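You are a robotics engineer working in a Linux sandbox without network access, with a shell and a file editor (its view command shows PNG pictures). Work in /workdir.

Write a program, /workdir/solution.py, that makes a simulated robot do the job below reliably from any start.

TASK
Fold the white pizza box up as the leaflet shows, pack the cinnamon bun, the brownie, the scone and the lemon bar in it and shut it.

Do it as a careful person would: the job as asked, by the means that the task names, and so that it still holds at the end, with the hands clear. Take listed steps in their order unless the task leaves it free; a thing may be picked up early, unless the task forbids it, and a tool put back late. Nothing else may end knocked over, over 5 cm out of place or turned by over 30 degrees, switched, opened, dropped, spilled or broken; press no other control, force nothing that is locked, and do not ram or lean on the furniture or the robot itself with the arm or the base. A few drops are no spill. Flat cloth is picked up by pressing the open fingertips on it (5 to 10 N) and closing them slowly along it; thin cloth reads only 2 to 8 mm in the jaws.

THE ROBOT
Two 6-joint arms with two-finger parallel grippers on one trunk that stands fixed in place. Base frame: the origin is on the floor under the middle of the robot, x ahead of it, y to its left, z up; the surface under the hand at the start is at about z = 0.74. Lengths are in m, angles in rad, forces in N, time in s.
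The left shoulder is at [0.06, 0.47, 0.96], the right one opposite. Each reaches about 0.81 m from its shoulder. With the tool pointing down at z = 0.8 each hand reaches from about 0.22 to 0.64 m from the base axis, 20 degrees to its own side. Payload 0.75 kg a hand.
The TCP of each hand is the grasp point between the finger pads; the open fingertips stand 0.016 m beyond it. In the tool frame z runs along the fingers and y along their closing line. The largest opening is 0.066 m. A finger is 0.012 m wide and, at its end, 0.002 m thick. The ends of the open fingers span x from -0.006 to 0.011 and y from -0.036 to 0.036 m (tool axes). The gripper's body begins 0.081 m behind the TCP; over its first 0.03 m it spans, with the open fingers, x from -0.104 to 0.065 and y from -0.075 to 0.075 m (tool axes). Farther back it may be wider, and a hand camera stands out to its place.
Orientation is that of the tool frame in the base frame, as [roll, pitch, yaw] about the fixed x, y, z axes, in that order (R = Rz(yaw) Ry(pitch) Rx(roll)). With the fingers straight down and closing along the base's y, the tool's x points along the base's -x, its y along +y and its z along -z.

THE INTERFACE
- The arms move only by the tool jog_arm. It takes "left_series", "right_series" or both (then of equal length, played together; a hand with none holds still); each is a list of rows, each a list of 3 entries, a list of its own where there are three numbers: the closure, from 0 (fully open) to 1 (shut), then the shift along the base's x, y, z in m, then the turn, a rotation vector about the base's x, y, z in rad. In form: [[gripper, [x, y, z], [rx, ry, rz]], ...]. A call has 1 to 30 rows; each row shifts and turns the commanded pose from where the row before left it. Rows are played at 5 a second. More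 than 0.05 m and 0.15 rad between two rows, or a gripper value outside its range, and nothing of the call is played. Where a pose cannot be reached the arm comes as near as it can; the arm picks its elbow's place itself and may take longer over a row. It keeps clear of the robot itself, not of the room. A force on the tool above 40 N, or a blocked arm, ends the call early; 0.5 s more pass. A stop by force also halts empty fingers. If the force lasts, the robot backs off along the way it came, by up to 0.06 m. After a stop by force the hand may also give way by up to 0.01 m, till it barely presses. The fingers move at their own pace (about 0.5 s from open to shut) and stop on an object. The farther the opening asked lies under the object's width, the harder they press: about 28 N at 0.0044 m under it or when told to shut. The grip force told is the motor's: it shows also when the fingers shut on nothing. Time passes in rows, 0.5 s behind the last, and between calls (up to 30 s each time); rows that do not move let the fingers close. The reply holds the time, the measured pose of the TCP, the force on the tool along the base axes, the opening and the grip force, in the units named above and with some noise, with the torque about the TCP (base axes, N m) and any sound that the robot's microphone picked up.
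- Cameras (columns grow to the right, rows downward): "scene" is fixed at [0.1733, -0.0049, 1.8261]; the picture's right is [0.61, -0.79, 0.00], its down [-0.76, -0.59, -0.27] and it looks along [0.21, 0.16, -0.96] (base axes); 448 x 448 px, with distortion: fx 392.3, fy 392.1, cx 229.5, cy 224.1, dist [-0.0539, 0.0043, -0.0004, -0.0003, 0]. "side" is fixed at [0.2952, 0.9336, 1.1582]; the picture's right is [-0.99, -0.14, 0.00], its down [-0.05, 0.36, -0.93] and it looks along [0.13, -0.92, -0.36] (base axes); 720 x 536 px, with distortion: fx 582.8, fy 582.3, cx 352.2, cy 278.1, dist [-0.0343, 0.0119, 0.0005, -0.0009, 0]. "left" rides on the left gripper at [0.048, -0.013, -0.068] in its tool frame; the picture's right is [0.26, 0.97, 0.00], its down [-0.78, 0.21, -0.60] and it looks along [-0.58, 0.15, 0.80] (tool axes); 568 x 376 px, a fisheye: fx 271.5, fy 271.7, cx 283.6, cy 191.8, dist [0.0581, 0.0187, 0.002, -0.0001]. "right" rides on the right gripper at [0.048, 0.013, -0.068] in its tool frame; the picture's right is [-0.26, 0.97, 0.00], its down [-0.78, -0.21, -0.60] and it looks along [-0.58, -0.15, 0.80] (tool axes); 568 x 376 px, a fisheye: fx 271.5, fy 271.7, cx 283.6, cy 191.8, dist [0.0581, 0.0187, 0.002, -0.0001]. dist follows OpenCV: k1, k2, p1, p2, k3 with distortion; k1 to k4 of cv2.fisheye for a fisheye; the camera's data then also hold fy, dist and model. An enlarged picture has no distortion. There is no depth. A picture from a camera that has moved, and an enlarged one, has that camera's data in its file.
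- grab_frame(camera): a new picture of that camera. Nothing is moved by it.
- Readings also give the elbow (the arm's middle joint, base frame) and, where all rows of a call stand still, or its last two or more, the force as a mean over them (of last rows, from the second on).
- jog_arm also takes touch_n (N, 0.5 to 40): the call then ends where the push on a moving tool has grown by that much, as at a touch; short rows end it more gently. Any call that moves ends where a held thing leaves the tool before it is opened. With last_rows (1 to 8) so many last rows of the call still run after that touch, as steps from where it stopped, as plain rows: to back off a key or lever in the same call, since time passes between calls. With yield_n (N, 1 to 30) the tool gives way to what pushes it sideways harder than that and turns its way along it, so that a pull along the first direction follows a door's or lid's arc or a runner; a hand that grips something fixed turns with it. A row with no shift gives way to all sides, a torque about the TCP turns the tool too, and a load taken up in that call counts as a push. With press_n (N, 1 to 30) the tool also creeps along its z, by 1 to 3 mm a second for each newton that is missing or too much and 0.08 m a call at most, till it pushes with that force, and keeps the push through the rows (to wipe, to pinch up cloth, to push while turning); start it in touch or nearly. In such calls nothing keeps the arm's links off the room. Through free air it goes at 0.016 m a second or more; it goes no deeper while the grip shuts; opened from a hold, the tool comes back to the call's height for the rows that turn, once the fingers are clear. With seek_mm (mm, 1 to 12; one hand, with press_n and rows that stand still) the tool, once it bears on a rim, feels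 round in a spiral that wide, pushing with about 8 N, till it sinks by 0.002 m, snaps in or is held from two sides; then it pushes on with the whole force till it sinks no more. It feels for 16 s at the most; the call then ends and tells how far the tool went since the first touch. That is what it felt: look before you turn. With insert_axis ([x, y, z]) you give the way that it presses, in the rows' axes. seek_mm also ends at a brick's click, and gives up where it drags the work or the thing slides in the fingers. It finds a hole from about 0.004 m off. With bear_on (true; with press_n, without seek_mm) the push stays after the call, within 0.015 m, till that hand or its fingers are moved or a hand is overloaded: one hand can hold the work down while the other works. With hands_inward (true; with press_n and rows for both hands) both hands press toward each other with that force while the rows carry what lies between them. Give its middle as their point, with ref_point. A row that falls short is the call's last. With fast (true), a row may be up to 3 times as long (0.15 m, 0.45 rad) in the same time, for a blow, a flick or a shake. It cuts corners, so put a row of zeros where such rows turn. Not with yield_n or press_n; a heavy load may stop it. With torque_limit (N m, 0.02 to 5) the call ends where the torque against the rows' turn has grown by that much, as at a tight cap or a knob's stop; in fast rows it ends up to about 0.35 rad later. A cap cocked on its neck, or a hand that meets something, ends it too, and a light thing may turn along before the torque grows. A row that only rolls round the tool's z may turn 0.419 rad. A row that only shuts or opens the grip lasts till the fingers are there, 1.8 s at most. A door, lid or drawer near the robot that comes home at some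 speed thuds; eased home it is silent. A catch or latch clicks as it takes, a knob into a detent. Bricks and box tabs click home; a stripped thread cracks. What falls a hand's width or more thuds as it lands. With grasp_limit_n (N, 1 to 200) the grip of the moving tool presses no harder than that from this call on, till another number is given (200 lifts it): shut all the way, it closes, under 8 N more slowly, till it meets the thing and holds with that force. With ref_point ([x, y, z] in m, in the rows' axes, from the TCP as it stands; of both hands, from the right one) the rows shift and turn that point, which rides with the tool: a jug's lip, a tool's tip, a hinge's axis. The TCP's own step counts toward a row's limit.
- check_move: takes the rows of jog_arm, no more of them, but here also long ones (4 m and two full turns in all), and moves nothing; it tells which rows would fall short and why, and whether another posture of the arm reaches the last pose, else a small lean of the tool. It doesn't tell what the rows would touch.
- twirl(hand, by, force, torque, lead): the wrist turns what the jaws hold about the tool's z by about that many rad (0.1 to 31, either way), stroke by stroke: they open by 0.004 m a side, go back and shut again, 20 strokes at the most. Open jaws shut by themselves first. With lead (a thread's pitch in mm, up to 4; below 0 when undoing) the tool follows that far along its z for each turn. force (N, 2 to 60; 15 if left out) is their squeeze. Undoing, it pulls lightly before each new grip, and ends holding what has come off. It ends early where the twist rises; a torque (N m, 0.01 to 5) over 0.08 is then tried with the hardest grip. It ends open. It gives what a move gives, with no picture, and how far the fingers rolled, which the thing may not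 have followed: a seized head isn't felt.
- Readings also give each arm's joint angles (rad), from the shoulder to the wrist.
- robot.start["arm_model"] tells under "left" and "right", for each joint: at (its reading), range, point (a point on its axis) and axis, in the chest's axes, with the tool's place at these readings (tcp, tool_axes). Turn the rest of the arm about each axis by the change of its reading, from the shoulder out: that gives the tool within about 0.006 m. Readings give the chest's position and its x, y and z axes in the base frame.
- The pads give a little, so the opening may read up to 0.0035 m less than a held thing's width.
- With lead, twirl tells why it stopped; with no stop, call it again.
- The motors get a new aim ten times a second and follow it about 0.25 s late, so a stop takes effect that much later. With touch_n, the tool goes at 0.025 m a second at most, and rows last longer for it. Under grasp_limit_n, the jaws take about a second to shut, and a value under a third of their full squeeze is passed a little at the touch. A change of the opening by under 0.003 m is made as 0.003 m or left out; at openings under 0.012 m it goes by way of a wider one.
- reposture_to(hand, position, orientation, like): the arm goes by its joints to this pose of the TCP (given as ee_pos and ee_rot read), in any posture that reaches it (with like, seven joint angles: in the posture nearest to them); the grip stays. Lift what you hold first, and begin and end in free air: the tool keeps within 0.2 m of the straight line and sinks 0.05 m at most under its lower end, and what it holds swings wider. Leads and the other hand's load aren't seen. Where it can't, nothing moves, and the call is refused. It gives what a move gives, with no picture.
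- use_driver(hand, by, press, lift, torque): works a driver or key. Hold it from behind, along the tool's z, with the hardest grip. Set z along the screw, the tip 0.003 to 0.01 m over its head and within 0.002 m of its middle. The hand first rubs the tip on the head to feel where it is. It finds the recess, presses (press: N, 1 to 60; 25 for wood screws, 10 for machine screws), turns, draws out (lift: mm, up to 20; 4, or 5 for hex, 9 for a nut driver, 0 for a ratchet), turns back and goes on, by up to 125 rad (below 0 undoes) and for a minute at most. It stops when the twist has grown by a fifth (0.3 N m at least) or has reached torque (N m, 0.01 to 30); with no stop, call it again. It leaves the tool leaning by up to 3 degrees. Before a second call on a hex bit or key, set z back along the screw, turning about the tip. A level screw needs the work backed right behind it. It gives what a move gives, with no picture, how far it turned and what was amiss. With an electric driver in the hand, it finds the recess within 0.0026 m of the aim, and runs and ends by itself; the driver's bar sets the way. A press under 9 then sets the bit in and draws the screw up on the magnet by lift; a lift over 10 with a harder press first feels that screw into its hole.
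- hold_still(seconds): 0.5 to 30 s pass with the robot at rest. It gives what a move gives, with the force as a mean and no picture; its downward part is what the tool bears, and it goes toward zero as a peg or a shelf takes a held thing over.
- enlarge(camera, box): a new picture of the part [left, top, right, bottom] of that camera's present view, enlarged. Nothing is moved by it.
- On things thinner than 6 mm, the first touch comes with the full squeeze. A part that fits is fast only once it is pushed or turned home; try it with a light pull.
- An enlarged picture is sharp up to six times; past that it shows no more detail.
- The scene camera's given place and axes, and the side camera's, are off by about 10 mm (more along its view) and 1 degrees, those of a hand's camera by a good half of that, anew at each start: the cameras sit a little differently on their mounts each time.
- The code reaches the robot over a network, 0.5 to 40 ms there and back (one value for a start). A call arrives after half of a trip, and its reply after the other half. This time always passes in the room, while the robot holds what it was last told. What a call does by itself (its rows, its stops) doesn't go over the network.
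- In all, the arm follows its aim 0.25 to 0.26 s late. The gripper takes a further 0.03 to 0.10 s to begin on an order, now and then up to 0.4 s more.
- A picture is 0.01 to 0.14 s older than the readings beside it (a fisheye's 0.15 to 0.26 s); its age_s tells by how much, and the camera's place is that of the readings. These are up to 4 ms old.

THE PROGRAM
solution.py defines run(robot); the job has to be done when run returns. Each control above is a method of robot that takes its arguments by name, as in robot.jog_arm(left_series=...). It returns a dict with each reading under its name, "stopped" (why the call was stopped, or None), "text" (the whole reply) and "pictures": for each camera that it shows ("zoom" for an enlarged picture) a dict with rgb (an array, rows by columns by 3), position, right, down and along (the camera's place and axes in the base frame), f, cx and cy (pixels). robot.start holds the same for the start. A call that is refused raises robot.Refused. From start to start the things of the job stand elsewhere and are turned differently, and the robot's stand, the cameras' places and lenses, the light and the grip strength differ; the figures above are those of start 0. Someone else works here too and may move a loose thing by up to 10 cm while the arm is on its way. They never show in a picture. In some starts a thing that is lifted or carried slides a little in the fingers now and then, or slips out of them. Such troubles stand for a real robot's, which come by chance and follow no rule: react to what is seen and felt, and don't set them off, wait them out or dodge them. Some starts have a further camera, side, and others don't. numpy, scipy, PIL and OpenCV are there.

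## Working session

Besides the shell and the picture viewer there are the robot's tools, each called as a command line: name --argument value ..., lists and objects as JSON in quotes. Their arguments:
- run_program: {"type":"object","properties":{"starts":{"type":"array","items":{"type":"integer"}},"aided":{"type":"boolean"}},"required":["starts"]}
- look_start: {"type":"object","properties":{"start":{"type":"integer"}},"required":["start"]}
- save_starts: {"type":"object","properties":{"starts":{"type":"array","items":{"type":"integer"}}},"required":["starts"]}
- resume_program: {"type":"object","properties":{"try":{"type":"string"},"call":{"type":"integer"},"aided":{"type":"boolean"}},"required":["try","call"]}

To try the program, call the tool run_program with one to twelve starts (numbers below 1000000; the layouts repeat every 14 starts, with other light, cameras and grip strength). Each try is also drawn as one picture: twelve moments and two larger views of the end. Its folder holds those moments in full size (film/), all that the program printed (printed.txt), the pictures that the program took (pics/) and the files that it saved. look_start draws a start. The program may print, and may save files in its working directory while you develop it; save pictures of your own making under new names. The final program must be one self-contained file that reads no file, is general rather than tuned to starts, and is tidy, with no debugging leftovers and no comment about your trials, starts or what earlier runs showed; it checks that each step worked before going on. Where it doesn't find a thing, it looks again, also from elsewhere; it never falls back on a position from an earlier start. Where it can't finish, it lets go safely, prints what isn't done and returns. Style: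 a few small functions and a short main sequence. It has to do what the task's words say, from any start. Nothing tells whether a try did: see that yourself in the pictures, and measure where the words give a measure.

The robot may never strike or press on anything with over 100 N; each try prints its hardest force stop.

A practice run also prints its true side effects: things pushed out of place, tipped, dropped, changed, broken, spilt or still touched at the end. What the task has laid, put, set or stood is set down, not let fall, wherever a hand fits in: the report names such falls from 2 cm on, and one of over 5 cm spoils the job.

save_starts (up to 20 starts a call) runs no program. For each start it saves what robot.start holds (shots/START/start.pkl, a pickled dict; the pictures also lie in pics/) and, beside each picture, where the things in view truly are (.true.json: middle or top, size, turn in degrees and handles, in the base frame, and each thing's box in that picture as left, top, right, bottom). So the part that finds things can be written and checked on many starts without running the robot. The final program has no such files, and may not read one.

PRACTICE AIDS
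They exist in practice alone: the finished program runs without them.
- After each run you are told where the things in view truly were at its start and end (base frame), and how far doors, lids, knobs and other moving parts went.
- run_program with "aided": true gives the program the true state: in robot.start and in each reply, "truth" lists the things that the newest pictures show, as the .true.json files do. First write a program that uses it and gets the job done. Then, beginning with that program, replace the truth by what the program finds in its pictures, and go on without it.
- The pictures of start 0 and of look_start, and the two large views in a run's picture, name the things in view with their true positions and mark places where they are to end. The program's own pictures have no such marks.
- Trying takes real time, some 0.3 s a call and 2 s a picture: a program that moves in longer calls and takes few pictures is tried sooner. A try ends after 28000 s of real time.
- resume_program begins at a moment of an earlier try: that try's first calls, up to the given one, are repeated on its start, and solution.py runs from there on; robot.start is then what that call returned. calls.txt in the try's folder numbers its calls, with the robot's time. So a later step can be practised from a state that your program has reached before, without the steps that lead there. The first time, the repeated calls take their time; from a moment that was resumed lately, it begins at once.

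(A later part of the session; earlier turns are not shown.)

```bash
cd /workdir; cat dev/steps.py
```

```text
from lib2 import *
sin=lambda d:np.sin(np.radians(d)); cos=lambda d:np.cos(np.radians(d))
X_,Y_=np.array([1,0]),np.array([0,1])
def rise(b,*hands,z=110):
    b.go(v=150,**{h:[b.a[h].aim.push((0,0,0)),b.a[h].aim.up(max(0,z-(b.a[h].aim.P[2]-TABLE)*1000))] for h in hands})
def slide(b,goal):
    box=b.box; L,R=orient((0,-25),X_),orient((0,10),X_)
    at=lambda z,F:dict(left=box.aim((0,160,z),L,50,0,(0,0,F)),right=box.aim((0,-100,z),R,50,0,(0,0,F)))
    b.swing(**at(60,0)); b.go(**{h:[a,at(3,-10)[h]] for h,a in at(3,0).items()})
    start=box.pose.copy(); way=[]
    for u in np.linspace(0,1,6):
        box.pose=start+u*(goal-start); w=at(3,-10); way.append(w)
        for a in w.values(): a.F[:2]=4*unit(goal[:2]-start[:2])
    b.go(v=60,**{h:[w[h] for w in way]+[at(3,0)[h]] for h in H}); b.show('slid')
    rise(b,*H,z=60); b.look('slid')
def side(b,s):
    box=b.box; n='side'+'NF'[s>0]
    hold=lambda z,*F:box.aim((22 if s<0 else -17,45 if s<0 else 30,z),orient((0,-40),X_),50 if s<0 else 44,0,*F)
    R=orient((7,0) if s<0 else (-7,0),X_)
    def tip(u,z,Y,op=66,out=0,up=0): return box.aim((s*(76.6+u),Y,z),R,op,s,(s*out,0,up))
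    def arc(t,r,Y,op,N,T): return tip(r*cos(t)+1.5*sin(t),r*sin(t),Y,op,-N*cos(t)-T*sin(t),T*cos(t)-N*sin(t))
    Y=0 if s<0 else -20
    b.go(v=150,left=[hold(65)],right=[tip(57,65,Y)])
    b.go(left=[hold(3),hold(3,(0,0,-19))],right=[tip(57,8,Y),tip(56,0,Y,up=-5)],v=70); b.show('down')
    b.go(v=30,left=[hold(3,(5*s,0,-19))],right=[tip(51,0,Y,out=-12,up=-6)]); b.show('in')
    b.go(v=20,right=[tip(51,0,Y,out=-12)]+[arc(t,50,Y,66,12,5) for t in (6,14,22)]); b.show('up')
    lag=0 if b.dry else np.clip(-1000*b.R.error()[2],0,14)
    b.go(v=20,right=[arc(t,50,Y,66,12,5+lag*0.4) for t in (28,35)]); b.show('up'); b.look('up'+n,**{n:35})
    b.go(v=60,left=[hold(3,(0,0,-19))],right=[tip(46,28,Y),tip(62,26,Y),tip(60,2,Y)]); b.look('rest'+n,**{n:14})
    R=orient((5,10) if s<0 else (-7,12),X_)
    b.go(v=40,left=[hold(3,(3*s,0,-19))],right=[tip(48,2,Y,50,-7),tip(42,12,Y,50,-8,1),tip(34,22,Y,45,-8,1),tip(23,30,Y,40,-8,1)]+[arc(t,38,Y,op,0,6) for t,op in ((75,35),(90,30),(105,30),(120,30),(135,25),(152 if s<0 else 158,20))])
    b.wait(5); b.show('over'); b.look('over'+n,**{n:150})
    b.go(v=80,left=[hold(3,(0,0,-15))],right=[arc(t,r,Y,op,0,0) for t,r,op in ((130,38,25),(110,38,25),(90,40,45),(75,42,50))]+[tip(12,70,Y,50)])
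    rise(b,'left',z=65); b.look('done'+n,**{n:88})
def ear(b,s,t):
    box=b.box; n='ear'+'NF'[s>0]+'bf'[t>0]; h=H[t<0]; R=orient((-3*s,-28 if t>0 else 8),X_)
    tip=lambda u,v,z,op,side,F=(0,0):box.aim((s*(76.6-u),t*(78.2+v),z),R,op,side,(-s*F[0],t*F[1],0))
    go=lambda v,*way:b.go(v=v,**{h:list(way)})
    go(150,tip(-32,45,68,50,s)); go(80,tip(-32,45,20,50,s),tip(-22,45,9,38,s))
    if t>0: R=orient((0,-30),X_)
    go(40,*[tip(46*sin(a)-2,46*cos(a)+7*sin(a),9,25,s,(3*cos(a),-3*sin(a))) for a in (0,20,40,60,80,100)])
    b.wait(2); b.show('A',[h]); b.look('A'+n,**{n:110})
    R=orient((0,-28 if t>0 else 5),X_)
    go(100,tip(46,25,12,25,s),tip(40,40,68,25,s),tip(38,58,68,64,-s),tip(38,50,16,64,-s)); b.look('B'+n,**{n:60})
    if t>0: R=orient((0,-30),X_)
    go(50,tip(40,20,16,64,-s),tip(40,0,16,64,-s,(0,-3)),tip(38,-18,16,58,-s,(0,-3)),tip(33,-30,16,45,-s,(0,-2)),tip(22,-36,16,23,-s))
    b.wait(4); b.show('pinch',[h]); b.look('pin'+n,**{n:145})
    go(80,tip(38,-20,16,60,-s),tip(40,10,20,62,-s),tip(40,20,68,62,-s)); b.look('done'+n,**{n:88})
def backears(b):
    hold=lambda z,*F:b.box.aim((0,30,z),orient((0,-40),X_),55,0,*F)
    b.go(v=150,left=[hold(65),hold(10)]); b.go(left=[hold(3,(0,0,-18))])
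    for s in (1,-1): ear(b,s,-1)
    rise(b,'left',z=70); b.go(v=150,left=[b.box.aim((0,130,80),orient((0,-30),X_),40)])
def rhold(b,z,F=(0,0,0),X=0): return b.box.aim((X,-16,z),orient((0,15),X_),46,0,F)
def seat(b):
    rise(b,'right',z=15); b.go(v=100,right=[rhold(b,12),rhold(b,3,(0,0,-18))])
def frontears(b):
    b.go(v=150,right=[rhold(b,70),rhold(b,10)]); shift(b,(0,80))
    for s in (1,-1): ear(b,s,1); b.mark('ear%d'%s)
def tilt(b,t):
    box=b.box; hold,lift=H[::t]; n='front' if t>0 else 'back'
    press=lambda z,F=0:box.aim((0,t*112,z),orient((0,-32 if t>0 else 22),X_),50,0,(0,0,F))
    def wall(a,op,z=26,F=0):
        X=-76.6-z*cos(box.ang['sideN'])
        return box.aim((X,t*(81.6-106*cos(a)+z*sin(a)),106*sin(a)+z*cos(a)),orient((6,t*(12-a/3)),X_),op,0,(0,0,F))
    b.go(v=150,**{hold:[press(80),press(10),press(3,-14)],lift:[wall(0,40,75),wall(0,40)]})
    b.go(**{lift:[wall(0,0)]*2},kw=dict(grasp_limit_n=12)); b.show('grip')
    b.go(v=60,**{lift:[wall(a,0,F=2) for a in (8,16,24,34)]}); b.wait(2); b.show('tilt'); b.look('tilt'+n,(0,0,40),**{n:34})
    b.go(v=60,**{lift:[wall(a,0) for a in (24,15)]}); rise(b,hold,z=80)
    b.go(v=60,**{lift:[wall(8,0),wall(1,0),wall(1,30),wall(0,30,75)]}); b.look('rest'+n,**{n:14})
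def raisefront(b):
    box=b.box; R=orient((0,-25),Y_)
    def tip(Y,z,op=55,F=(0,0)): return box.aim((-20,Y,z),R,op,1,(0,*F))
    def arc(t,r,N,T,op=55): return tip(81.6+r*cos(t)+1.5*sin(t),r*sin(t),op,(-N*cos(t)-T*sin(t),T*cos(t)-N*sin(t)))
    b.go(v=150,right=[rhold(b,75),rhold(b,10),rhold(b,3,(0,0,-18))],left=[tip(205,80),tip(205,10),tip(200,3)])
    b.go(v=50,left=[tip(176,4,55,(-2,0))]+[arc(t,r,0,3,55) for t,r in ((15,92),(30,92),(45,90),(60,86),(75,78),(92,68))]); b.wait(3); b.show('90'); b.look('90front',(0,60,20),front=90)
    b.go(v=80,left=[arc(t,r,0,0,55) for t,r in ((70,85),(50,100),(42,125))]+[tip(200,130,20)]); b.look('51front',(0,60,20),front=51)
def shift(b,d):
    b.go(right=[rhold(b,3,(0,0,-10))]); b.box.pose[:2]+=np.array(d)/1000; F=np.r_[7*unit(d),-10]
    a=b.R.aim; b.go(v=60,right=[a.push(F),rhold(b,3,F),rhold(b,3,(0,0,-10))]); b.show('shift'); b.look('shift',(0,60,20)); seat(b)
def roll(b):
    box=b.box; X=-20
    def tip(Y,z,lean,op,F=(0,0)): return box.aim((X,Y,z),orient((8,-lean),Y_),op,-1,(0,*F))
    b.go(v=100,left=[tip(175,120,27,50),tip(165,62,27,50)])
    b.go(v=50,left=[tip(150,62,27,50),tip(120,80,27,50,(-1,0)),tip(84,92,27,50,(-2,0)),tip(62,88,25,55,(-2,-2)),tip(46,78,24,58,(-1,-4)),tip(36,66,22,60,(0,-5))])
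    b.show('horiz'); b.look('horiz',(0,60,20),front=90,rim=60,inner=20)
    b.wait(3); b.go(v=30,left=[tip(54,77,25,50,(1,-3))])
    b.go(v=30,left=[tip(54,60,25,44,(0,-5))]); b.show('down'); b.look('down',(0,60,20))
    b.go(v=30,left=[tip(53,45,15,37,(1,-7))]); b.show('down'); b.look('down',(0,60,20),rim=80,inner=30)
    b.go(v=80,right=[rhold(b,3)]+[box.aim((0,Y,z),orient((0,a),X_),46) for Y,z,a in ((-18,25,27),(-30,62,30),(-90,100,20))])
    b.go(v=30,left=[tip(58,34,8,28,(1,-6))]); b.show('down'); b.look('down',(0,60,20))
    b.mark('wrapped')
    click(b)
def click(b):
    box=b.box; X=-20
    def tip(Y,z,lean,op,F=(0,0)): return box.aim((X,Y,z),orient((8,-lean),Y_),op,-1,(0,*F))
    b.go(v=30,left=[tip(59,14,0,27,(0,-3))])
    b.go(v=30,left=[tip(66,12,0,10),tip(74,12,0,0)],kw=dict(grasp_limit_n=200)); b.wait(1); b.show('pinch'); b.look('pinch',(0,60,20),inner=90,rim=90)
    b.go(v=30,left=[tip(78,12,0,0)]*2,kw=dict(grasp_limit_n=9)); b.wait(1); b.show('light'); b.look('light',(0,60,20))
    b.go(v=15,left=[tip(78,4,0,0,(0,-15))]); b.wait(1); b.show('dn'); b.look('dn',(0,60,20))
    b.go(v=60,left=[tip(62,16,0,32),tip(62,75,5,32)]); rise(b,'right',z=80); b.look('rolled',(0,60,20),front=90,rim=80,inner=99,sideN=89,sideF=89)
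def need(b,**rng):
    for n,(lo,hi) in rng.items():
        if not b.dry and not lo<=b.box.ang[n]<=hi: raise SystemExit('%s is %.0f'%(n,b.box.ang[n]))
def sides(b):
    for s in (-1,1):
        n='side'+'NF'[s>0]
        for k in range(3):
            side(b,s)
            if b.box.ang[n]>60: break
        need(b,**{n:(65,95)})

def grasp(box,n,G,axis,op,flip=1,F=(0,0,0),z=1.5,**ang):
    """fingertips on both faces of panel n, at the blank's point G, pointing along axis"""
    R,t=frames({**box.ang,**ang})[n]; B=box.axes()
    return Aim(box.world(R@[*G,z]+t),B@R@toolR([*axis,0],np.array([0,0,flip])),op/1000,0,B@R@np.array(F,float))
def front(b,op,z=18,F=0): return b.box.aim((-10,78.5,z),orient((12,0),Y_),op,0,(0,0,F))
def takefront(b):
    b.go(v=150,left=[front(b,36,75),front(b,36)]); b.go(left=[front(b,0)]*3,kw=dict(grasp_limit_n=200))
def tipto(b,*angles):
    way=[]
    for a in angles: b.box.tip=a; way.append(front(b,0,F=-6))
    return way
def lidlook(b,name,**expect):
    b.look(name,(0,-80,70),0.45,**expect)
def raiselid(b):
    box=b.box; flat=Box(box.pose)
    tip=lambda t,r=205,lean=45:flat.aim((0,-81.6-r*cos(t),r*sin(t)),orient((0,lean),Y_),0)
    b.go(left=tipto(b,8,16),right=[b.R.aim.up(20)]); b.swing(right=tip(20,290,25)); b.go(right=[tip(6,275),tip(6,225),tip(7)]); b.show('under'); b.look('under',(0,-200,40),0.45)
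    b.go(left=tipto(b,8,0),right=[tip(14),tip(20)])
    b.go(v=120,right=[tip(t,lean=45-t/6) for t in (30,40,55,70,85,96)]); b.wait(4); b.show('up'); lidlook(b,'lidup',back=90,lid=7)
    b.go(v=120,right=[tip(t,lean=45-t/6) for t in (80,65,50,35,25)]+[tip(25,280,25),tip(50,320,15)]); lidlook(b,'lidrest',back=37,lid=0)
    b.go(left=tipto(b,5,np.clip(46-box.ang['back'],5,25))); lidlook(b,'tipped')
def wing(b,s):
    box=b.box; n='wing'+'NF'[s>0]; g=30
    at=lambda a,op,d=0:grasp(box,n,(s*(90+d*sin(g)),-243-d*cos(g)),(-s*sin(g),cos(g)),op,-1,**{n:a})
    b.swing(right=at(25,62,65).up(20)); b.go(right=[at(25,62,65),at(20,62)]); b.look('at'+n,(0,-150,100),0.45)
    b.go(right=[at(20,0)]*3); b.show('grip')
    b.go(right=[at(a,0) for a in (40,55,70,85,100,112)]); b.wait(2); b.show('twist'); lidlook(b,'tw'+n,**{n:105})
    b.go(right=[at(a,0) for a in (95,80,62)]+[at(62,30),at(62,30,70)]); lidlook(b,'done'+n,**{n:58})
def flap(b):
    box=b.box; t0=box.ang['back']
    at=lambda op,Y=-296,**ang:grasp(box,'flap',(0,Y),(0,1),op,1,**ang)
    b.swing(right=at(60,-350,flap=15)); b.go(right=[at(60,flap=15)]); b.look('atflap',(0,-150,100),0.45)
    b.go(right=[at(0,flap=15)]*3); b.show('grip')
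    for a,t,f in ((box.tip*0.6,t0-5,45),(box.tip*0.3,t0-10,75),(0,t0-12,100),(0,t0-17,116)): b.go(left=tipto(b,a),right=[at(0,back=t,lid=0,flap=f)])
    b.wait(4); b.show('flap'); lidlook(b,'flap',back=t0-17,flap=116)
    b.go(right=[at(0,back=t,lid=0,flap=f) for t,f in ((t0-5,95),(t0+10,75),(t0+20,62))]+[at(40,back=t0+20,lid=0,flap=62),at(40,-350,back=t0+10,lid=0,flap=62)]); lidlook(b,'flaprest',back=t0,lid=0,flap=65)
def carry(b,goal):
    box=b.box; start=box.pose.copy(); way=[]
    for u in np.linspace(0,1,6): box.pose=start+u*(goal-start); way.append(front(b,0,19))
    b.go(left=way); b.go(left=[front(b,0),front(b,30),front(b,30,80)]); b.look('carried',(0,-80,70),0.45)
def onlid(box,X,s,w,R,op=0,side=0,F=(0,0,0),**ang):
    """s along the lid from its hinge, w off its inner face"""
    A,t=frames({**box.ang,**ang})['lid']; B=box.axes()
    return Aim(box.world(A@[X,-132.4-s,1.5+w]+t),B@R,op/1000,side,B@np.array(F,float))
def margin(h,aims):
    Q=[ik(h,a.tcp(),a.R) for a in aims]
    if any(q is None for q in Q): return -9
    Q=np.array(Q)
    if len(Q)>1 and abs(np.diff(Q[:,5])).max()>2: return -1
    return min(Q[:,2].min()-0.45,1.2-Q[:,1].max(),2.15-Q[:,4].max(),Q[:,4].min()-0.15,3-abs(Q[:,[3,5]]).max(),3-Q[:,2].max())
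def wingsin(b):
    box=b.box; t0=box.ang['back']; l0=box.ang['lid']; R={}; S={'left':-1,'right':1}
    for h,s in S.items():
        opts=[orient((-45*s,l),X_*f) for l in (-15,0,15,30) for f in (1,-1)]
        m=[margin(h,[onlid(box,s*X,105,26,A,back=t,lid=u) for X,t,u in ((115,t0,l0),(68,t0,l0),(68,89,l0),(68,89,35),(68,89,68),(105,89,68))]) for A in opts]
        print(h,np.round(m,2).tolist()); R[h]=opts[np.argmax(np.minimum(m,0.15)-[0.02,0.02,0,0,0.01,0.01,0.03,0.03])]
    def both(*way): return {h:[onlid(box,s*X,105,26,R[h],0,0,(-s*F,0,-down),**k) for X,F,down,k in way] for h,s in S.items()}
    b.swing(**{h:a[0].up(70) for h,a in both((125,0,0,{})).items()})
    b.go(**both((125,0,0,{}),(100,0,0,{}))); b.look('beside',(0,-80,70),0.45)
    b.go(v=30,**both((80,2,0,{}),(68,6,0,{}))); b.show('squeezed'); b.look('squeezed',(0,-80,70),0.45,wingN=103,wingF=103)
    b.go(v=60,**both(*[(68,6,1,dict(back=t,lid=l0)) for t in np.linspace(t0,89,5)[1:]])); b.show('upright'); b.look('upright',(0,-40,70),0.45,back=89)
    b.go(v=50,**both(*[(68,6,2,dict(back=89,lid=t)) for t in (24,30)])); b.show('l30'); b.look('l30',(0,-20,70),0.45,lid=30)
    b.go(v=50,**both(*[(68,6,2,dict(back=89,lid=t)) for t in (40,50,60,68)])); b.wait(3); b.show('l68'); b.look('l68',(0,0,70),0.35,lid=68)
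    b.zoom('side',(0,0,70),0.4,'l68'); b.mark('l68')
    k=dict(back=89,lid=68)
    b.go(v=50,**both((80,0,0,k),(110,0,0,k))); rise(b,*H,z=150); b.look('let',(0,0,70),0.35,wingN=88,wingF=88); b.zoom('side',(0,0,70),0.4,'let')
def crimp(b,last=158):
    box=b.box; t0=box.ang['back']; R=orient((0,10),Y_); n='flap'
    def at(u,w,k,op,N=0,D=0):
        A,t=frames({'back':t0*k})['lid']
        return box.aim(A@[0,-285-u,1.5+w]+t,R,op,-1,(0,N,-D))
    arc=lambda t,k,op,N,D,r=28:at(r*cos(t)+1.5*sin(t),r*sin(t)-1.5*cos(t),k,op,N,D)
    b.swing(right=at(40,80,1,40)); b.go(right=[at(40,23,1,40)]); b.look('by'+n,(0,-200,50),0.35)
    b.go(v=40,right=[at(24,23,1,40),at(14,24,.95,40,4),arc(90,.8,40,6,1),arc(105,.6,35,6,1)]); b.show('105'); b.look('105'+n,(0,-200,50),0.35,**{n:105})
    b.go(v=50,right=[arc(112,.3,30,6,2),arc(120,0,25,6,3),arc(135,0,25,5,5),arc(148,0,25,4,6),arc(last,0,25,3,7)]); b.wait(4); b.show('crimp'); b.look('crimp'+n,(0,-200,50),0.35,back=0,**{n:last})
    b.go(v=60,right=[arc(135,0.1,25,0,0),arc(105,0.2,25,0,0),at(15,35,0.3,40),at(25,90,0.3,40)]); b.look('square'+n,(0,-200,50),0.35,back=0,**{n:90})
def behind(box,t,s=128,off=0,F=0):
    e=t+box.tip; lean=np.interp(e,(30,90,180),(55,45,12)); w=-3-off-25*np.tan(np.radians(max(0,113-lean-e)))
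    return onlid(box,0,s,w,orient((0,lean+box.tip),Y_),F=(0,0,-F),back=min(t,90),lid=max(0,t-90))
def standlid(b):
    box=b.box
    b.go(left=tipto(b,6,12)); b.swing(right=behind(box,0,215).up(50)); b.go(right=[behind(box,0,195,8),behind(box,0,128,8)]); lidlook(b,'behind')
    for a,t in ((8,10),(4,20),(0,30)): b.go(left=tipto(b,a),right=[behind(box,t)])
    b.go(v=120,right=[behind(box,t) for t in (45,60,75,90,100,110,119)]); b.wait(4); lidlook(b,'l35',back=90,lid=34)
    b.go(v=120,right=[behind(box,t) for t in (110,90,75,60)]+[behind(box,60,128,40),behind(box,60,200,40)]); lidlook(b,'stands',back=42,lid=17)
def press(b):
    box=b.box; at=lambda t,F=0,off=0:behind(box,t,F=F,off=off)
    b.swing(right=at(155,off=70)); b.go(v=50,right=[at(155,off=15),at(160,1),at(168,3)]); b.look('l78',(0,0,70),0.35,lid=78); b.zoom('side',(0,0,70),0.35,'l78')
    b.go(v=30,right=[at(175,5),at(180,8),at(180,14)]); b.wait(5); b.show('pressed'); b.look('l90',(0,0,70),0.35,lid=90); b.zoom('side',(0,0,70),0.35,'l90'); b.mark('pressed')
    b.go(v=40,right=[at(180),at(170),at(160)]); rise(b,'right',z=180); b.wait(5); b.look('shut',(0,0,70),0.35); b.zoom('side',(0,0,70),0.35,'shut')
def flatten(b,n,last=158):
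    box=b.box; o,d,side={'wingN':((-72.2,-212),(-1,0),1),'wingF':((72.2,-212),(1,0),1),'flap':((0,-285),(0,-1),-1)}[n]; o,d=np.array(o),np.array(d)
    def at(u,z,lean,op,k=0,N=0,D=0): return box.aim((*(o+u*d),z),orient(lean*d,d*side),op,k*side,(*(-N*d),-D))
    held=lambda t:at(26*cos(t),1.5+26*sin(t),t-90,0)
    arc=lambda t,lean,op,N,D:at(26*cos(t)+1.5*sin(t),1.5+26*sin(t)-1.5*cos(t),lean,op,1,N,D)
    b.swing(right=at(8,85,0,54)); b.go(right=[at(8,26,0,54)]); b.look('by'+n,(0,-200,50),0.35)
    b.go(right=[at(4,27,0,25)]+[held(90)]*4,kw=dict(grasp_limit_n=200)); b.show('held'); b.look('held'+n,(0,-200,50),0.35,**{n:90})
    b.go(right=[held(t) for t in (103,116,130)]); b.show('twist'); b.look('tw'+n,(0,-200,50),0.35,**{n:125})
    b.go(v=30,w=0.4,right=[arc(131,38,10,2,5),arc(133,25,20,2,6),arc(136,10,28,2,7)]); b.show('open'); b.look('op'+n,(0,-200,50),0.35,**{n:135})
    b.go(v=30,right=[arc(148,4,30,2,7),arc(last,0,30,2,8)]); b.wait(4); b.show('crimp'); b.look('crimp'+n,(0,-200,50),0.35,back=0,**{n:last})
    b.go(v=60,right=[arc(135,0,32,0,0),arc(105,0,35,0,0),at(15,32,0,45,1),at(18,85,0,45,1)]); b.look('square'+n,(0,-200,50),0.35,back=0,**{n:90})
def standlid(b):
    box=b.box
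    b.go(right=[b.R.aim.up(40)]); b.swing(right=behind(box,0,230,-110)); b.go(left=tipto(b,6,12),right=[behind(box,0,215,-20)]); b.go(right=[behind(box,0,195,8),behind(box,0,128,8)]); lidlook(b,'behind')
    for a,t in ((8,10),(4,20),(0,30)): b.go(left=tipto(b,a),right=[behind(box,t)])
    b.go(v=120,right=[behind(box,t) for t in (45,60,75,90,100,112)]); b.wait(3)
    b.go(v=120,right=[behind(box,t) for t in (90,75,60,45)]+[behind(box,45,128,35),behind(box,45,200,35)])
    b.go(left=[front(b,30),front(b,30,80)]); lidlook(b,'stands',back=42,lid=8)
def shut(b):
    box=b.box; at=lambda t,F=0,off=0:behind(box,t,F=F,off=off); t0=box.ang['back']+0.7*box.ang['lid']
    rim=lambda z,F=0,Y=83:box.aim((0,Y,z),orient((0,-30),X_),50,0,(0,0,-F))
    b.go(left=[rim(85),rim(56),rim(51,9)],right=[behind(box,t0,200,30),at(t0,off=25)]); b.show('rim'); b.look('rim',(0,0,70),0.45)
    b.go(v=120,right=[at(t) for t in np.linspace(t0,90,4)]+[at(100),at(110),at(120)]); b.show('l30'); lidlook(b,'l30',back=90,lid=30); b.mark('l30')
    b.go(v=60,right=[at(t,1) for t in (128,136,144,152)]); b.look('l62',(0,0,70),0.35,lid=62); b.zoom('side',(0,0,70),0.35,'l62'); b.mark('l62')
    b.go(left=[rim(56),rim(70,0,110),rim(80,0,170)]); b.look('free',(0,0,70),0.35)
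    b.go(v=40,right=[at(t,2) for t in (160,168)]); b.look('l78',(0,0,70),0.35,lid=78); b.zoom('side',(0,0,70),0.35,'l78')
    b.go(v=30,right=[at(175,3),at(180,6),at(180,14)]); b.wait(5); b.show('pressed'); b.look('l90',(0,0,70),0.35,lid=90); b.zoom('side',(0,0,70),0.35,'l90'); b.mark('pressed')
    b.go(v=40,right=[at(180),at(170),at(160)]); b.look('eased',(0,0,70),0.35);  rise(b,'right',z=180); b.wait(5); b.look('shut',(0,0,70),0.35); b.zoom('side',(0,0,70),0.35,'shut')
def drag(b,goal):
    box=b.box; start=box.pose.copy(); way=[]
    for u in np.linspace(0,1,6): box.pose=start+u*(goal-start); way.append(front(b,0,19))
    b.go(left=way+[front(b,0,F=-6)]); b.look('dragged',(0,-120,30),0.45)

def flap(b):
    box=b.box; t0=box.ang['back']
    at=lambda op,Y=-296,**ang:grasp(box,'flap',(0,Y),(0,1),op,1,**ang)
    b.swing(right=at(60,-350,flap=15)); b.go(right=[at(60,flap=15)]); b.look('atflap',(0,-150,100),0.45)
    b.go(right=[at(0,flap=15)]*3,kw=dict(grasp_limit_n=200)); b.show('grip')
    for a,t,f in ((box.tip*0.6,t0*.8,40),(box.tip*0.3,t0*.6,65),(0,t0*.3,85),(0,-1,100)): b.go(left=tipto(b,a),right=[at(0,back=t,lid=0,flap=f)])
    b.wait(3); b.show('flap'); lidlook(b,'flap',back=0,flap=100)
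    k=dict(back=0,lid=0)
    b.go(right=[at(0,flap=85,**k),at(50,flap=85,**k),at(50,flap=85,**k).up(70)]); lidlook(b,'flaprest',back=0,lid=0,flap=58)
def flatten(b,n,last=156):
    box=b.box; o,d,side={'wingN':((-72.2,-212),(-1,0),1),'wingF':((72.2,-212),(1,0),-1)}[n]; o,d=np.array(o),np.array(d)
    def at(u,z,lean,op,k=0,N=0,D=0): return box.aim((*(o+u*d),z),orient(lean*d,d*side),op,k*side,(*(-N*d),-D))
    held=lambda t:at(26*cos(t),1.5+26*sin(t),t-90,0)
    arc=lambda t,lean,op,N,D:at(26*cos(t)+1.5*sin(t),1.5+26*sin(t)-1.5*cos(t),lean,op,1,N,D)
    b.swing(right=at(12,85,0,60)); b.go(right=[at(12,24,0,60)]); b.look('by'+n,(0,-200,50),0.35)
    b.go(right=[at(4,26,0,25)]+[held(90)]*4,kw=dict(grasp_limit_n=200)); b.show('held'); b.look('held'+n,(0,-200,50),0.35,**{n:90})
    b.go(right=[held(t) for t in (103,116,130)]); b.show('twist'); b.look('tw'+n,(0,-200,50),0.35,**{n:125})
    b.go(v=30,w=0.4,right=[arc(131,38,10,2,5),arc(133,25,20,2,6),arc(136,10,28,2,7)]); b.show('open'); b.look('op'+n,(0,-200,50),0.35,**{n:135})
    b.go(v=30,right=[arc(148,4,30,2,7),arc(last,0,30,2,8)]); b.wait(4); b.show('crimp'); b.look('crimp'+n,(0,-200,50),0.35,back=0,**{n:last})
    b.go(v=60,right=[arc(135,0,32,0,0),arc(105,0,35,0,0),at(15,32,0,45,1),at(18,85,0,45,1)]); b.look('square'+n,(0,-200,50),0.35,back=0,**{n:90})
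def standlid(b,goal):
    box=b.box
    b.go(right=[b.R.aim.up(40)]); b.swing(right=behind(box,0,250,-110)); b.go(left=tipto(b,6,12),right=[behind(box,0,235,-20)]); b.go(right=[behind(box,0,215,8),behind(box,0,128,8)]); lidlook(b,'behind')
    for a,t in ((8,10),(4,20),(0,30)): b.go(left=tipto(b,a),right=[behind(box,t)])
    b.go(v=120,right=[behind(box,t) for t in (45,60,75,90,100,112)]); b.wait(3)
    b.go(v=120,right=[behind(box,t) for t in (90,75,60,45)]+[behind(box,45,128,35),behind(box,45,200,35)])
    box.ang.update(back=40,lid=6); drag(b,goal)
    b.go(left=[front(b,30),front(b,30,80)]); lidlook(b,'stands',back=42,lid=8)
FOOD={'cinnamon bun':(54,(-27,-42),None),'lemon bar':(38,(35,-42),180),'brownie':(48,(-30,25),90),'scone':(49,(30,25),None)}
def pack(b,name):
    box=b.box; w,spot,period=FOOD[name]
    if not b.dry: b.pic('scene','food')
    t=b.things[name]; P=np.array([*t['centre'][:2],0.76]); yaw=box.pose[2]
    if period: yaw+=np.radians((t['yaw']+90-np.degrees(yaw)+period/2)%period-period/2)
    R=orient((0,-15),X_)
    pick=lambda z,op:Aim(P+[0,0,z/1000],rz(yaw)@R,op/1000)
    put=lambda z,op:box.aim((*spot,13+z),R,op)
    b.swing(left=pick(70,66)); b.go(left=[pick(20,66),pick(0,66)]); b.show('at',['left'])
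    b.go(left=[pick(0,0)]*8,kw=dict(grasp_limit_n=4)); b.show('grip',['left'])
    b.go(left=[pick(62,0),put(72,0),put(20,0)],v=150); b.go(v=40,left=[put(-1,0)]); b.show('put',['left']); b.look('put')
    b.go(left=[put(-1,w+7)]*3+[put(72,w+7)]); b.show('let',['left']); b.look('packed')
    if not b.dry: print(name,box.axes().T@(np.array(b.things[name]['centre'])-box.world([0,0,0]))*1000,b.things[name]['tilt'])
def shut(b):
    box=b.box; at=lambda t,F=0,s=55:behind(box,t,s,F=F); t0=box.ang['back']+0.7*box.ang['lid']
    rim=lambda Y,z,lean,F=(0,0):box.aim((0,Y,z),orient((0,-lean),-X_),50,0,(0,*F))
    b.swing(left=rim(76,90,42),right=behind(box,t0,200,35))
    b.go(left=[rim(76,56,42),rim(76,52,42,(0,-9))],right=[behind(box,t0,128,25)]); b.show('rim'); b.look('rim',(0,0,70),0.45)
    b.go(v=120,right=[at(t,0,128) for t in np.linspace(t0,85,4)]+[at(95,0,100),at(103,1,70),at(110,1),at(120,2)]); b.show('l30'); lidlook(b,'l30',back=90,lid=30); b.mark('l30')
    b.go(v=40,right=[at(t,3) for t in (128,136,146)]); b.show('l56'); b.look('l56',(0,0,70),0.35,lid=56); b.zoom('side',(0,0,70),0.35,'l56'); b.mark('l56')
    b.go(left=[rim(76,58,42),rim(112,58,35),rim(112,58,14)]); b.go(v=40,right=[at(152,4),at(158,4)]); b.show('l68'); b.look('l68',(0,0,70),0.35,lid=68); b.zoom('side',(0,0,70),0.35,'l68'); b.mark('l68')
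    tuck(b)
def tuck(b):
    box=b.box; at=lambda t,F=0,s=55:behind(box,t,s,F=F)
    rim=lambda Y,z,lean,F=(0,0):box.aim((0,Y,z),orient((0,-lean),-X_),50,0,(0,*F))
    b.go(v=30,left=[rim(95,57,14,(-1,0)),rim(85,56,17,(-3,0)),rim(75,55,20,(-5,0))],right=[at(158,4),at(158,5),at(158,6)]); b.show('in'); b.look('in',(0,0,70),0.35,flap=97); b.zoom('side',(0,0,70),0.35,'in')
    b.go(v=20,right=[at(165,7),at(172,8)]); b.show('l82'); b.look('l82',(0,0,70),0.35,lid=82); b.zoom('side',(0,0,70),0.35,'l82'); b.mark('l82')
    b.go(v=60,left=[rim(100,58,20),rim(100,105,20)]); b.look('out',(0,0,70),0.35)
    b.go(v=60,left=[rim(58,100,32),rim(58,70,32,(0,-2)),rim(58,53,32,(0,-10))],right=[at(172,6),at(172,5),at(178,3)]); b.wait(4); b.show('home'); b.look('home',(0,0,70),0.35,lid=90)
    rise(b,'right',z=150); b.wait(3); b.look('one',(0,0,70),0.35); rise(b,'left',z=150); b.look('shut',(0,0,70),0.35); b.wait(20); b.look('shut',(0,0,70),0.35); b.zoom('side',(0,0,70),0.35,'shut')
def flatten(b,n,last=156):
    box=b.box; o,d,side={'wingN':((-72.2,-212),(-1,0),1),'wingF':((72.2,-212),(1,0),-1)}[n]; o,d=np.array(o),np.array(d); r=28
    def at(u,z,lean,op,k=0,N=0,D=0): return box.aim((*(o+u*d),z),orient(lean*d,d*side),op,k*side,(*(-N*d),-D))
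    held=lambda t,*F:at(r*cos(t),1.5+r*sin(t),t-90,0,0,*F)
    arc=lambda t,lean,op,N,D:at(r*cos(t)+1.5*sin(t),1.5+r*sin(t)-1.5*cos(t),lean,op,1,N,D)
    b.swing(right=at(12,85,0,60)); b.go(right=[at(12,26,0,60)]); b.look('by'+n,(0,-200,50),0.35)
    b.go(right=[at(4,28,0,25)]+[held(90)]*4,kw=dict(grasp_limit_n=200)); b.show('held')
    b.go(right=[held(103,0,2),held(116,0,5),held(131,0,8),held(131,3,9)]); b.show('twist'); b.look('tw'+n,(0,-200,50),0.35,**{n:125})
    b.go(v=30,w=0.4,right=[arc(133,36,12,3,9),arc(136,24,18,3,9),arc(140,10,26,3,9)]); b.show('open'); b.look('op'+n,(0,-200,50),0.35,**{n:135})
    b.go(v=30,right=[arc(148,4,30,2,8),arc(last,0,30,2,8)]); b.wait(4); b.show('crimp'); b.look('crimp'+n,(0,-200,50),0.35,back=0,**{n:last})
    b.go(v=60,right=[arc(135,0,32,0,0),arc(105,0,35,0,0),at(15,32,0,45,1),at(18,85,0,45,1)]); b.look('square'+n,(0,-200,50),0.35,back=0,**{n:90})
def rimtip(b,Y,z,lean,F=(0,0)): return b.box.aim((0,Y,z),orient((0,-lean),Y_),0,0,(0,*F))
def shut(b):
    box=b.box; at=lambda t,F=0,s=65:behind(box,t,s,F=F); t0=box.ang['back']+0.7*box.ang['lid']
    b.swing(left=rimtip(b,74,90,50),right=behind(box,t0,200,35))
    b.go(left=[rimtip(b,74,57,50),rimtip(b,74,52,50,(0,-8))],right=[behind(box,t0,128,25)],kw=dict(grasp_limit_n=200)); b.show('rim'); b.look('rim',(0,0,70),0.45)
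    b.go(v=120,right=[at(t,0,128) for t in np.linspace(t0,85,4)]+[at(95,0,100),at(103,1,75),at(110,1),at(120,2)]); b.show('l30'); b.mark('l30')
    b.go(v=40,right=[at(t,3) for t in (128,136,144,151)]); b.show('l56'); b.look('l56',(0,0,70),0.35,back=90,lid=56); b.mark('l56')
    b.go(left=[rimtip(b,78,60,50),rimtip(b,120,65,45),rimtip(b,120,115,35)]); b.go(v=40,right=[at(158,4)]); b.show('l64'); b.look('l64',(0,0,70),0.35,lid=64); b.zoom('side',(0,0,70),0.35,'l64'); b.mark('l64')
    tuck(b)
def tuck(b):
    box=b.box; l0=box.ang['lid']; f0=box.ang['flap']; at=lambda l,F=0,s=65:behind(box,158+l-l0,s,F=F)
    def onflap(l,f,N=0,off=0):
        A,t=frames({'back':90,'lid':l,'flap':f})['flap']; P=A@[0,-285-31,-2-off]+t
        return rimtip(b,P[1],P[2],32,(-N,0))
    b.go(v=60,left=[onflap(l0,f0,0,15),onflap(l0,f0)])
    b.go(v=30,left=[onflap(l0,70,2),onflap(l0,85,4),onflap(l0,98,6)],right=[at(l0,4),at(l0,5),at(l0,5)]); b.show('in'); b.look('in',(0,0,70),0.35,flap=97); b.zoom('side',(0,0,70),0.35,'in')
    b.go(v=25,left=[onflap(72,102,6),onflap(78,103,6)],right=[at(72,5),at(78,5)]); b.show('l78'); b.look('l78',(0,0,70),0.35,lid=78,flap=103); b.zoom('side',(0,0,70),0.35,'l78'); b.mark('l78')
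    b.go(v=25,left=[rimtip(b,72,54,32,(-3,0)),rimtip(b,80,58,32)],right=[at(81,7),at(83,7)]); b.show('l83'); b.look('l83',(0,0,70),0.35,lid=83,flap=95)
    b.go(v=60,left=[rimtip(b,95,65,32),rimtip(b,90,100,32),rimtip(b,60,95,40),rimtip(b,60,70,40,(0,-2)),rimtip(b,60,53,40,(0,-10))],right=[at(83,6)]*4+[at(88,2)]); b.wait(4); b.show('home'); b.look('home',(0,0,70),0.35,lid=90); b.mark('home')
    rise(b,'right',z=200); b.wait(3); b.look('one',(0,0,70),0.35); b.go(left=[rimtip(b,60,62,40),rimtip(b,170,150,32)]); b.look('shut',(0,0,70),0.35); b.wait(20); b.look('shut',(0,0,70),0.35); b.zoom('side',(0,0,70),0.35,'shut')
def rimtip(b,Y,z,lean,F=(0,0)): return b.box.aim((0,Y,z),orient((0,-lean),-X_),50,0,(0,*F))
def shut(b):
    box=b.box; at=lambda t,F=0,s=75:behind(box,t,s,F=F); t0=box.ang['back']+0.7*box.ang['lid']
    b.swing(left=rimtip(b,75,90,45),right=behind(box,t0,200,35))
    b.go(left=[rimtip(b,75,57,45),rimtip(b,75,53,45,(0,-6))],right=[behind(box,t0,128,25)],kw=dict(grasp_limit_n=200)); b.show('rim'); b.look('rim',(0,0,70),0.45)
    b.go(v=120,right=[at(t,0,128) for t in np.linspace(t0,85,4)]+[at(95,0,100),at(103,1,80),at(110,1),at(120,2)]); b.show('l30'); b.mark('l30')
    b.go(v=40,right=[at(t,2.5) for t in (128,136,144,150)]); b.show('l56'); b.look('l56',(0,0,70),0.35,back=90,lid=56); b.mark('l56')
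    b.go(left=[rimtip(b,78,60,45),rimtip(b,115,65,40),rimtip(b,112,88,18)]); b.go(v=40,right=[at(157,2.5)]); b.show('l64'); b.look('l64',(0,0,70),0.35,lid=64); b.zoom('side',(0,0,70),0.35,'l64'); b.mark('l64')
    tuck(b)
def tuck(b):
    box=b.box; l0=box.ang['lid']; f0=box.ang['flap']; at=lambda l,F=0,s=75:behind(box,157+l-l0,s,F=F)
    def edge(l,f,N=0,off=0):
        A,t=frames({'back':90,'lid':l,'flap':f})['flap']; P=A@[0,-325.8,0]+t
        return rimtip(b,P[1]+5+off,P[2]-13,18,(-N,0))
    b.go(v=60,left=[edge(l0,f0,0,8),edge(l0,f0)])
    b.go(v=30,left=[edge(l0,70,1),edge(l0,85,3),edge(l0,100,4.5)],right=[at(l0,3),at(l0,3.5),at(l0,4)]); b.show('in'); b.look('in',(0,0,70),0.35,flap=97); b.zoom('side',(0,0,70),0.35,'in')
    b.go(v=25,left=[rimtip(b,73,54,20,(-4.5,0))],right=[at(69,4)]); b.show('l69'); b.look('l69',(0,0,70),0.35,lid=69,flap=101); b.mark('l69')
    b.go(v=15,left=[rimtip(b,74,54,24,(-4.5,0))],right=[at(75,8),at(81,10)]); b.show('l81'); b.look('l81',(0,0,70),0.35,lid=81,flap=100); b.zoom('side',(0,0,70),0.35,'l81'); b.mark('l81')
    b.go(v=60,left=[rimtip(b,95,62,26),rimtip(b,92,100,35)],right=[at(81,5)]);  b.look('off',(0,0,70),0.35)
    b.go(v=60,left=[rimtip(b,60,95,40),rimtip(b,60,70,40,(0,-2)),rimtip(b,60,53,40,(0,-7))],right=[at(81,5)]*2+[at(88,2)]); b.wait(4); b.show('home'); b.look('home',(0,0,70),0.35,lid=90); b.mark('home')
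    rise(b,'right',z=200); b.wait(3); b.look('one',(0,0,70),0.35); b.go(left=[rimtip(b,60,62,40),rimtip(b,190,170,32)]); b.look('shut',(0,0,70),0.35); b.wait(20); b.look('shut',(0,0,70),0.35); b.zoom('side',(0,0,70),0.35,'shut')
```

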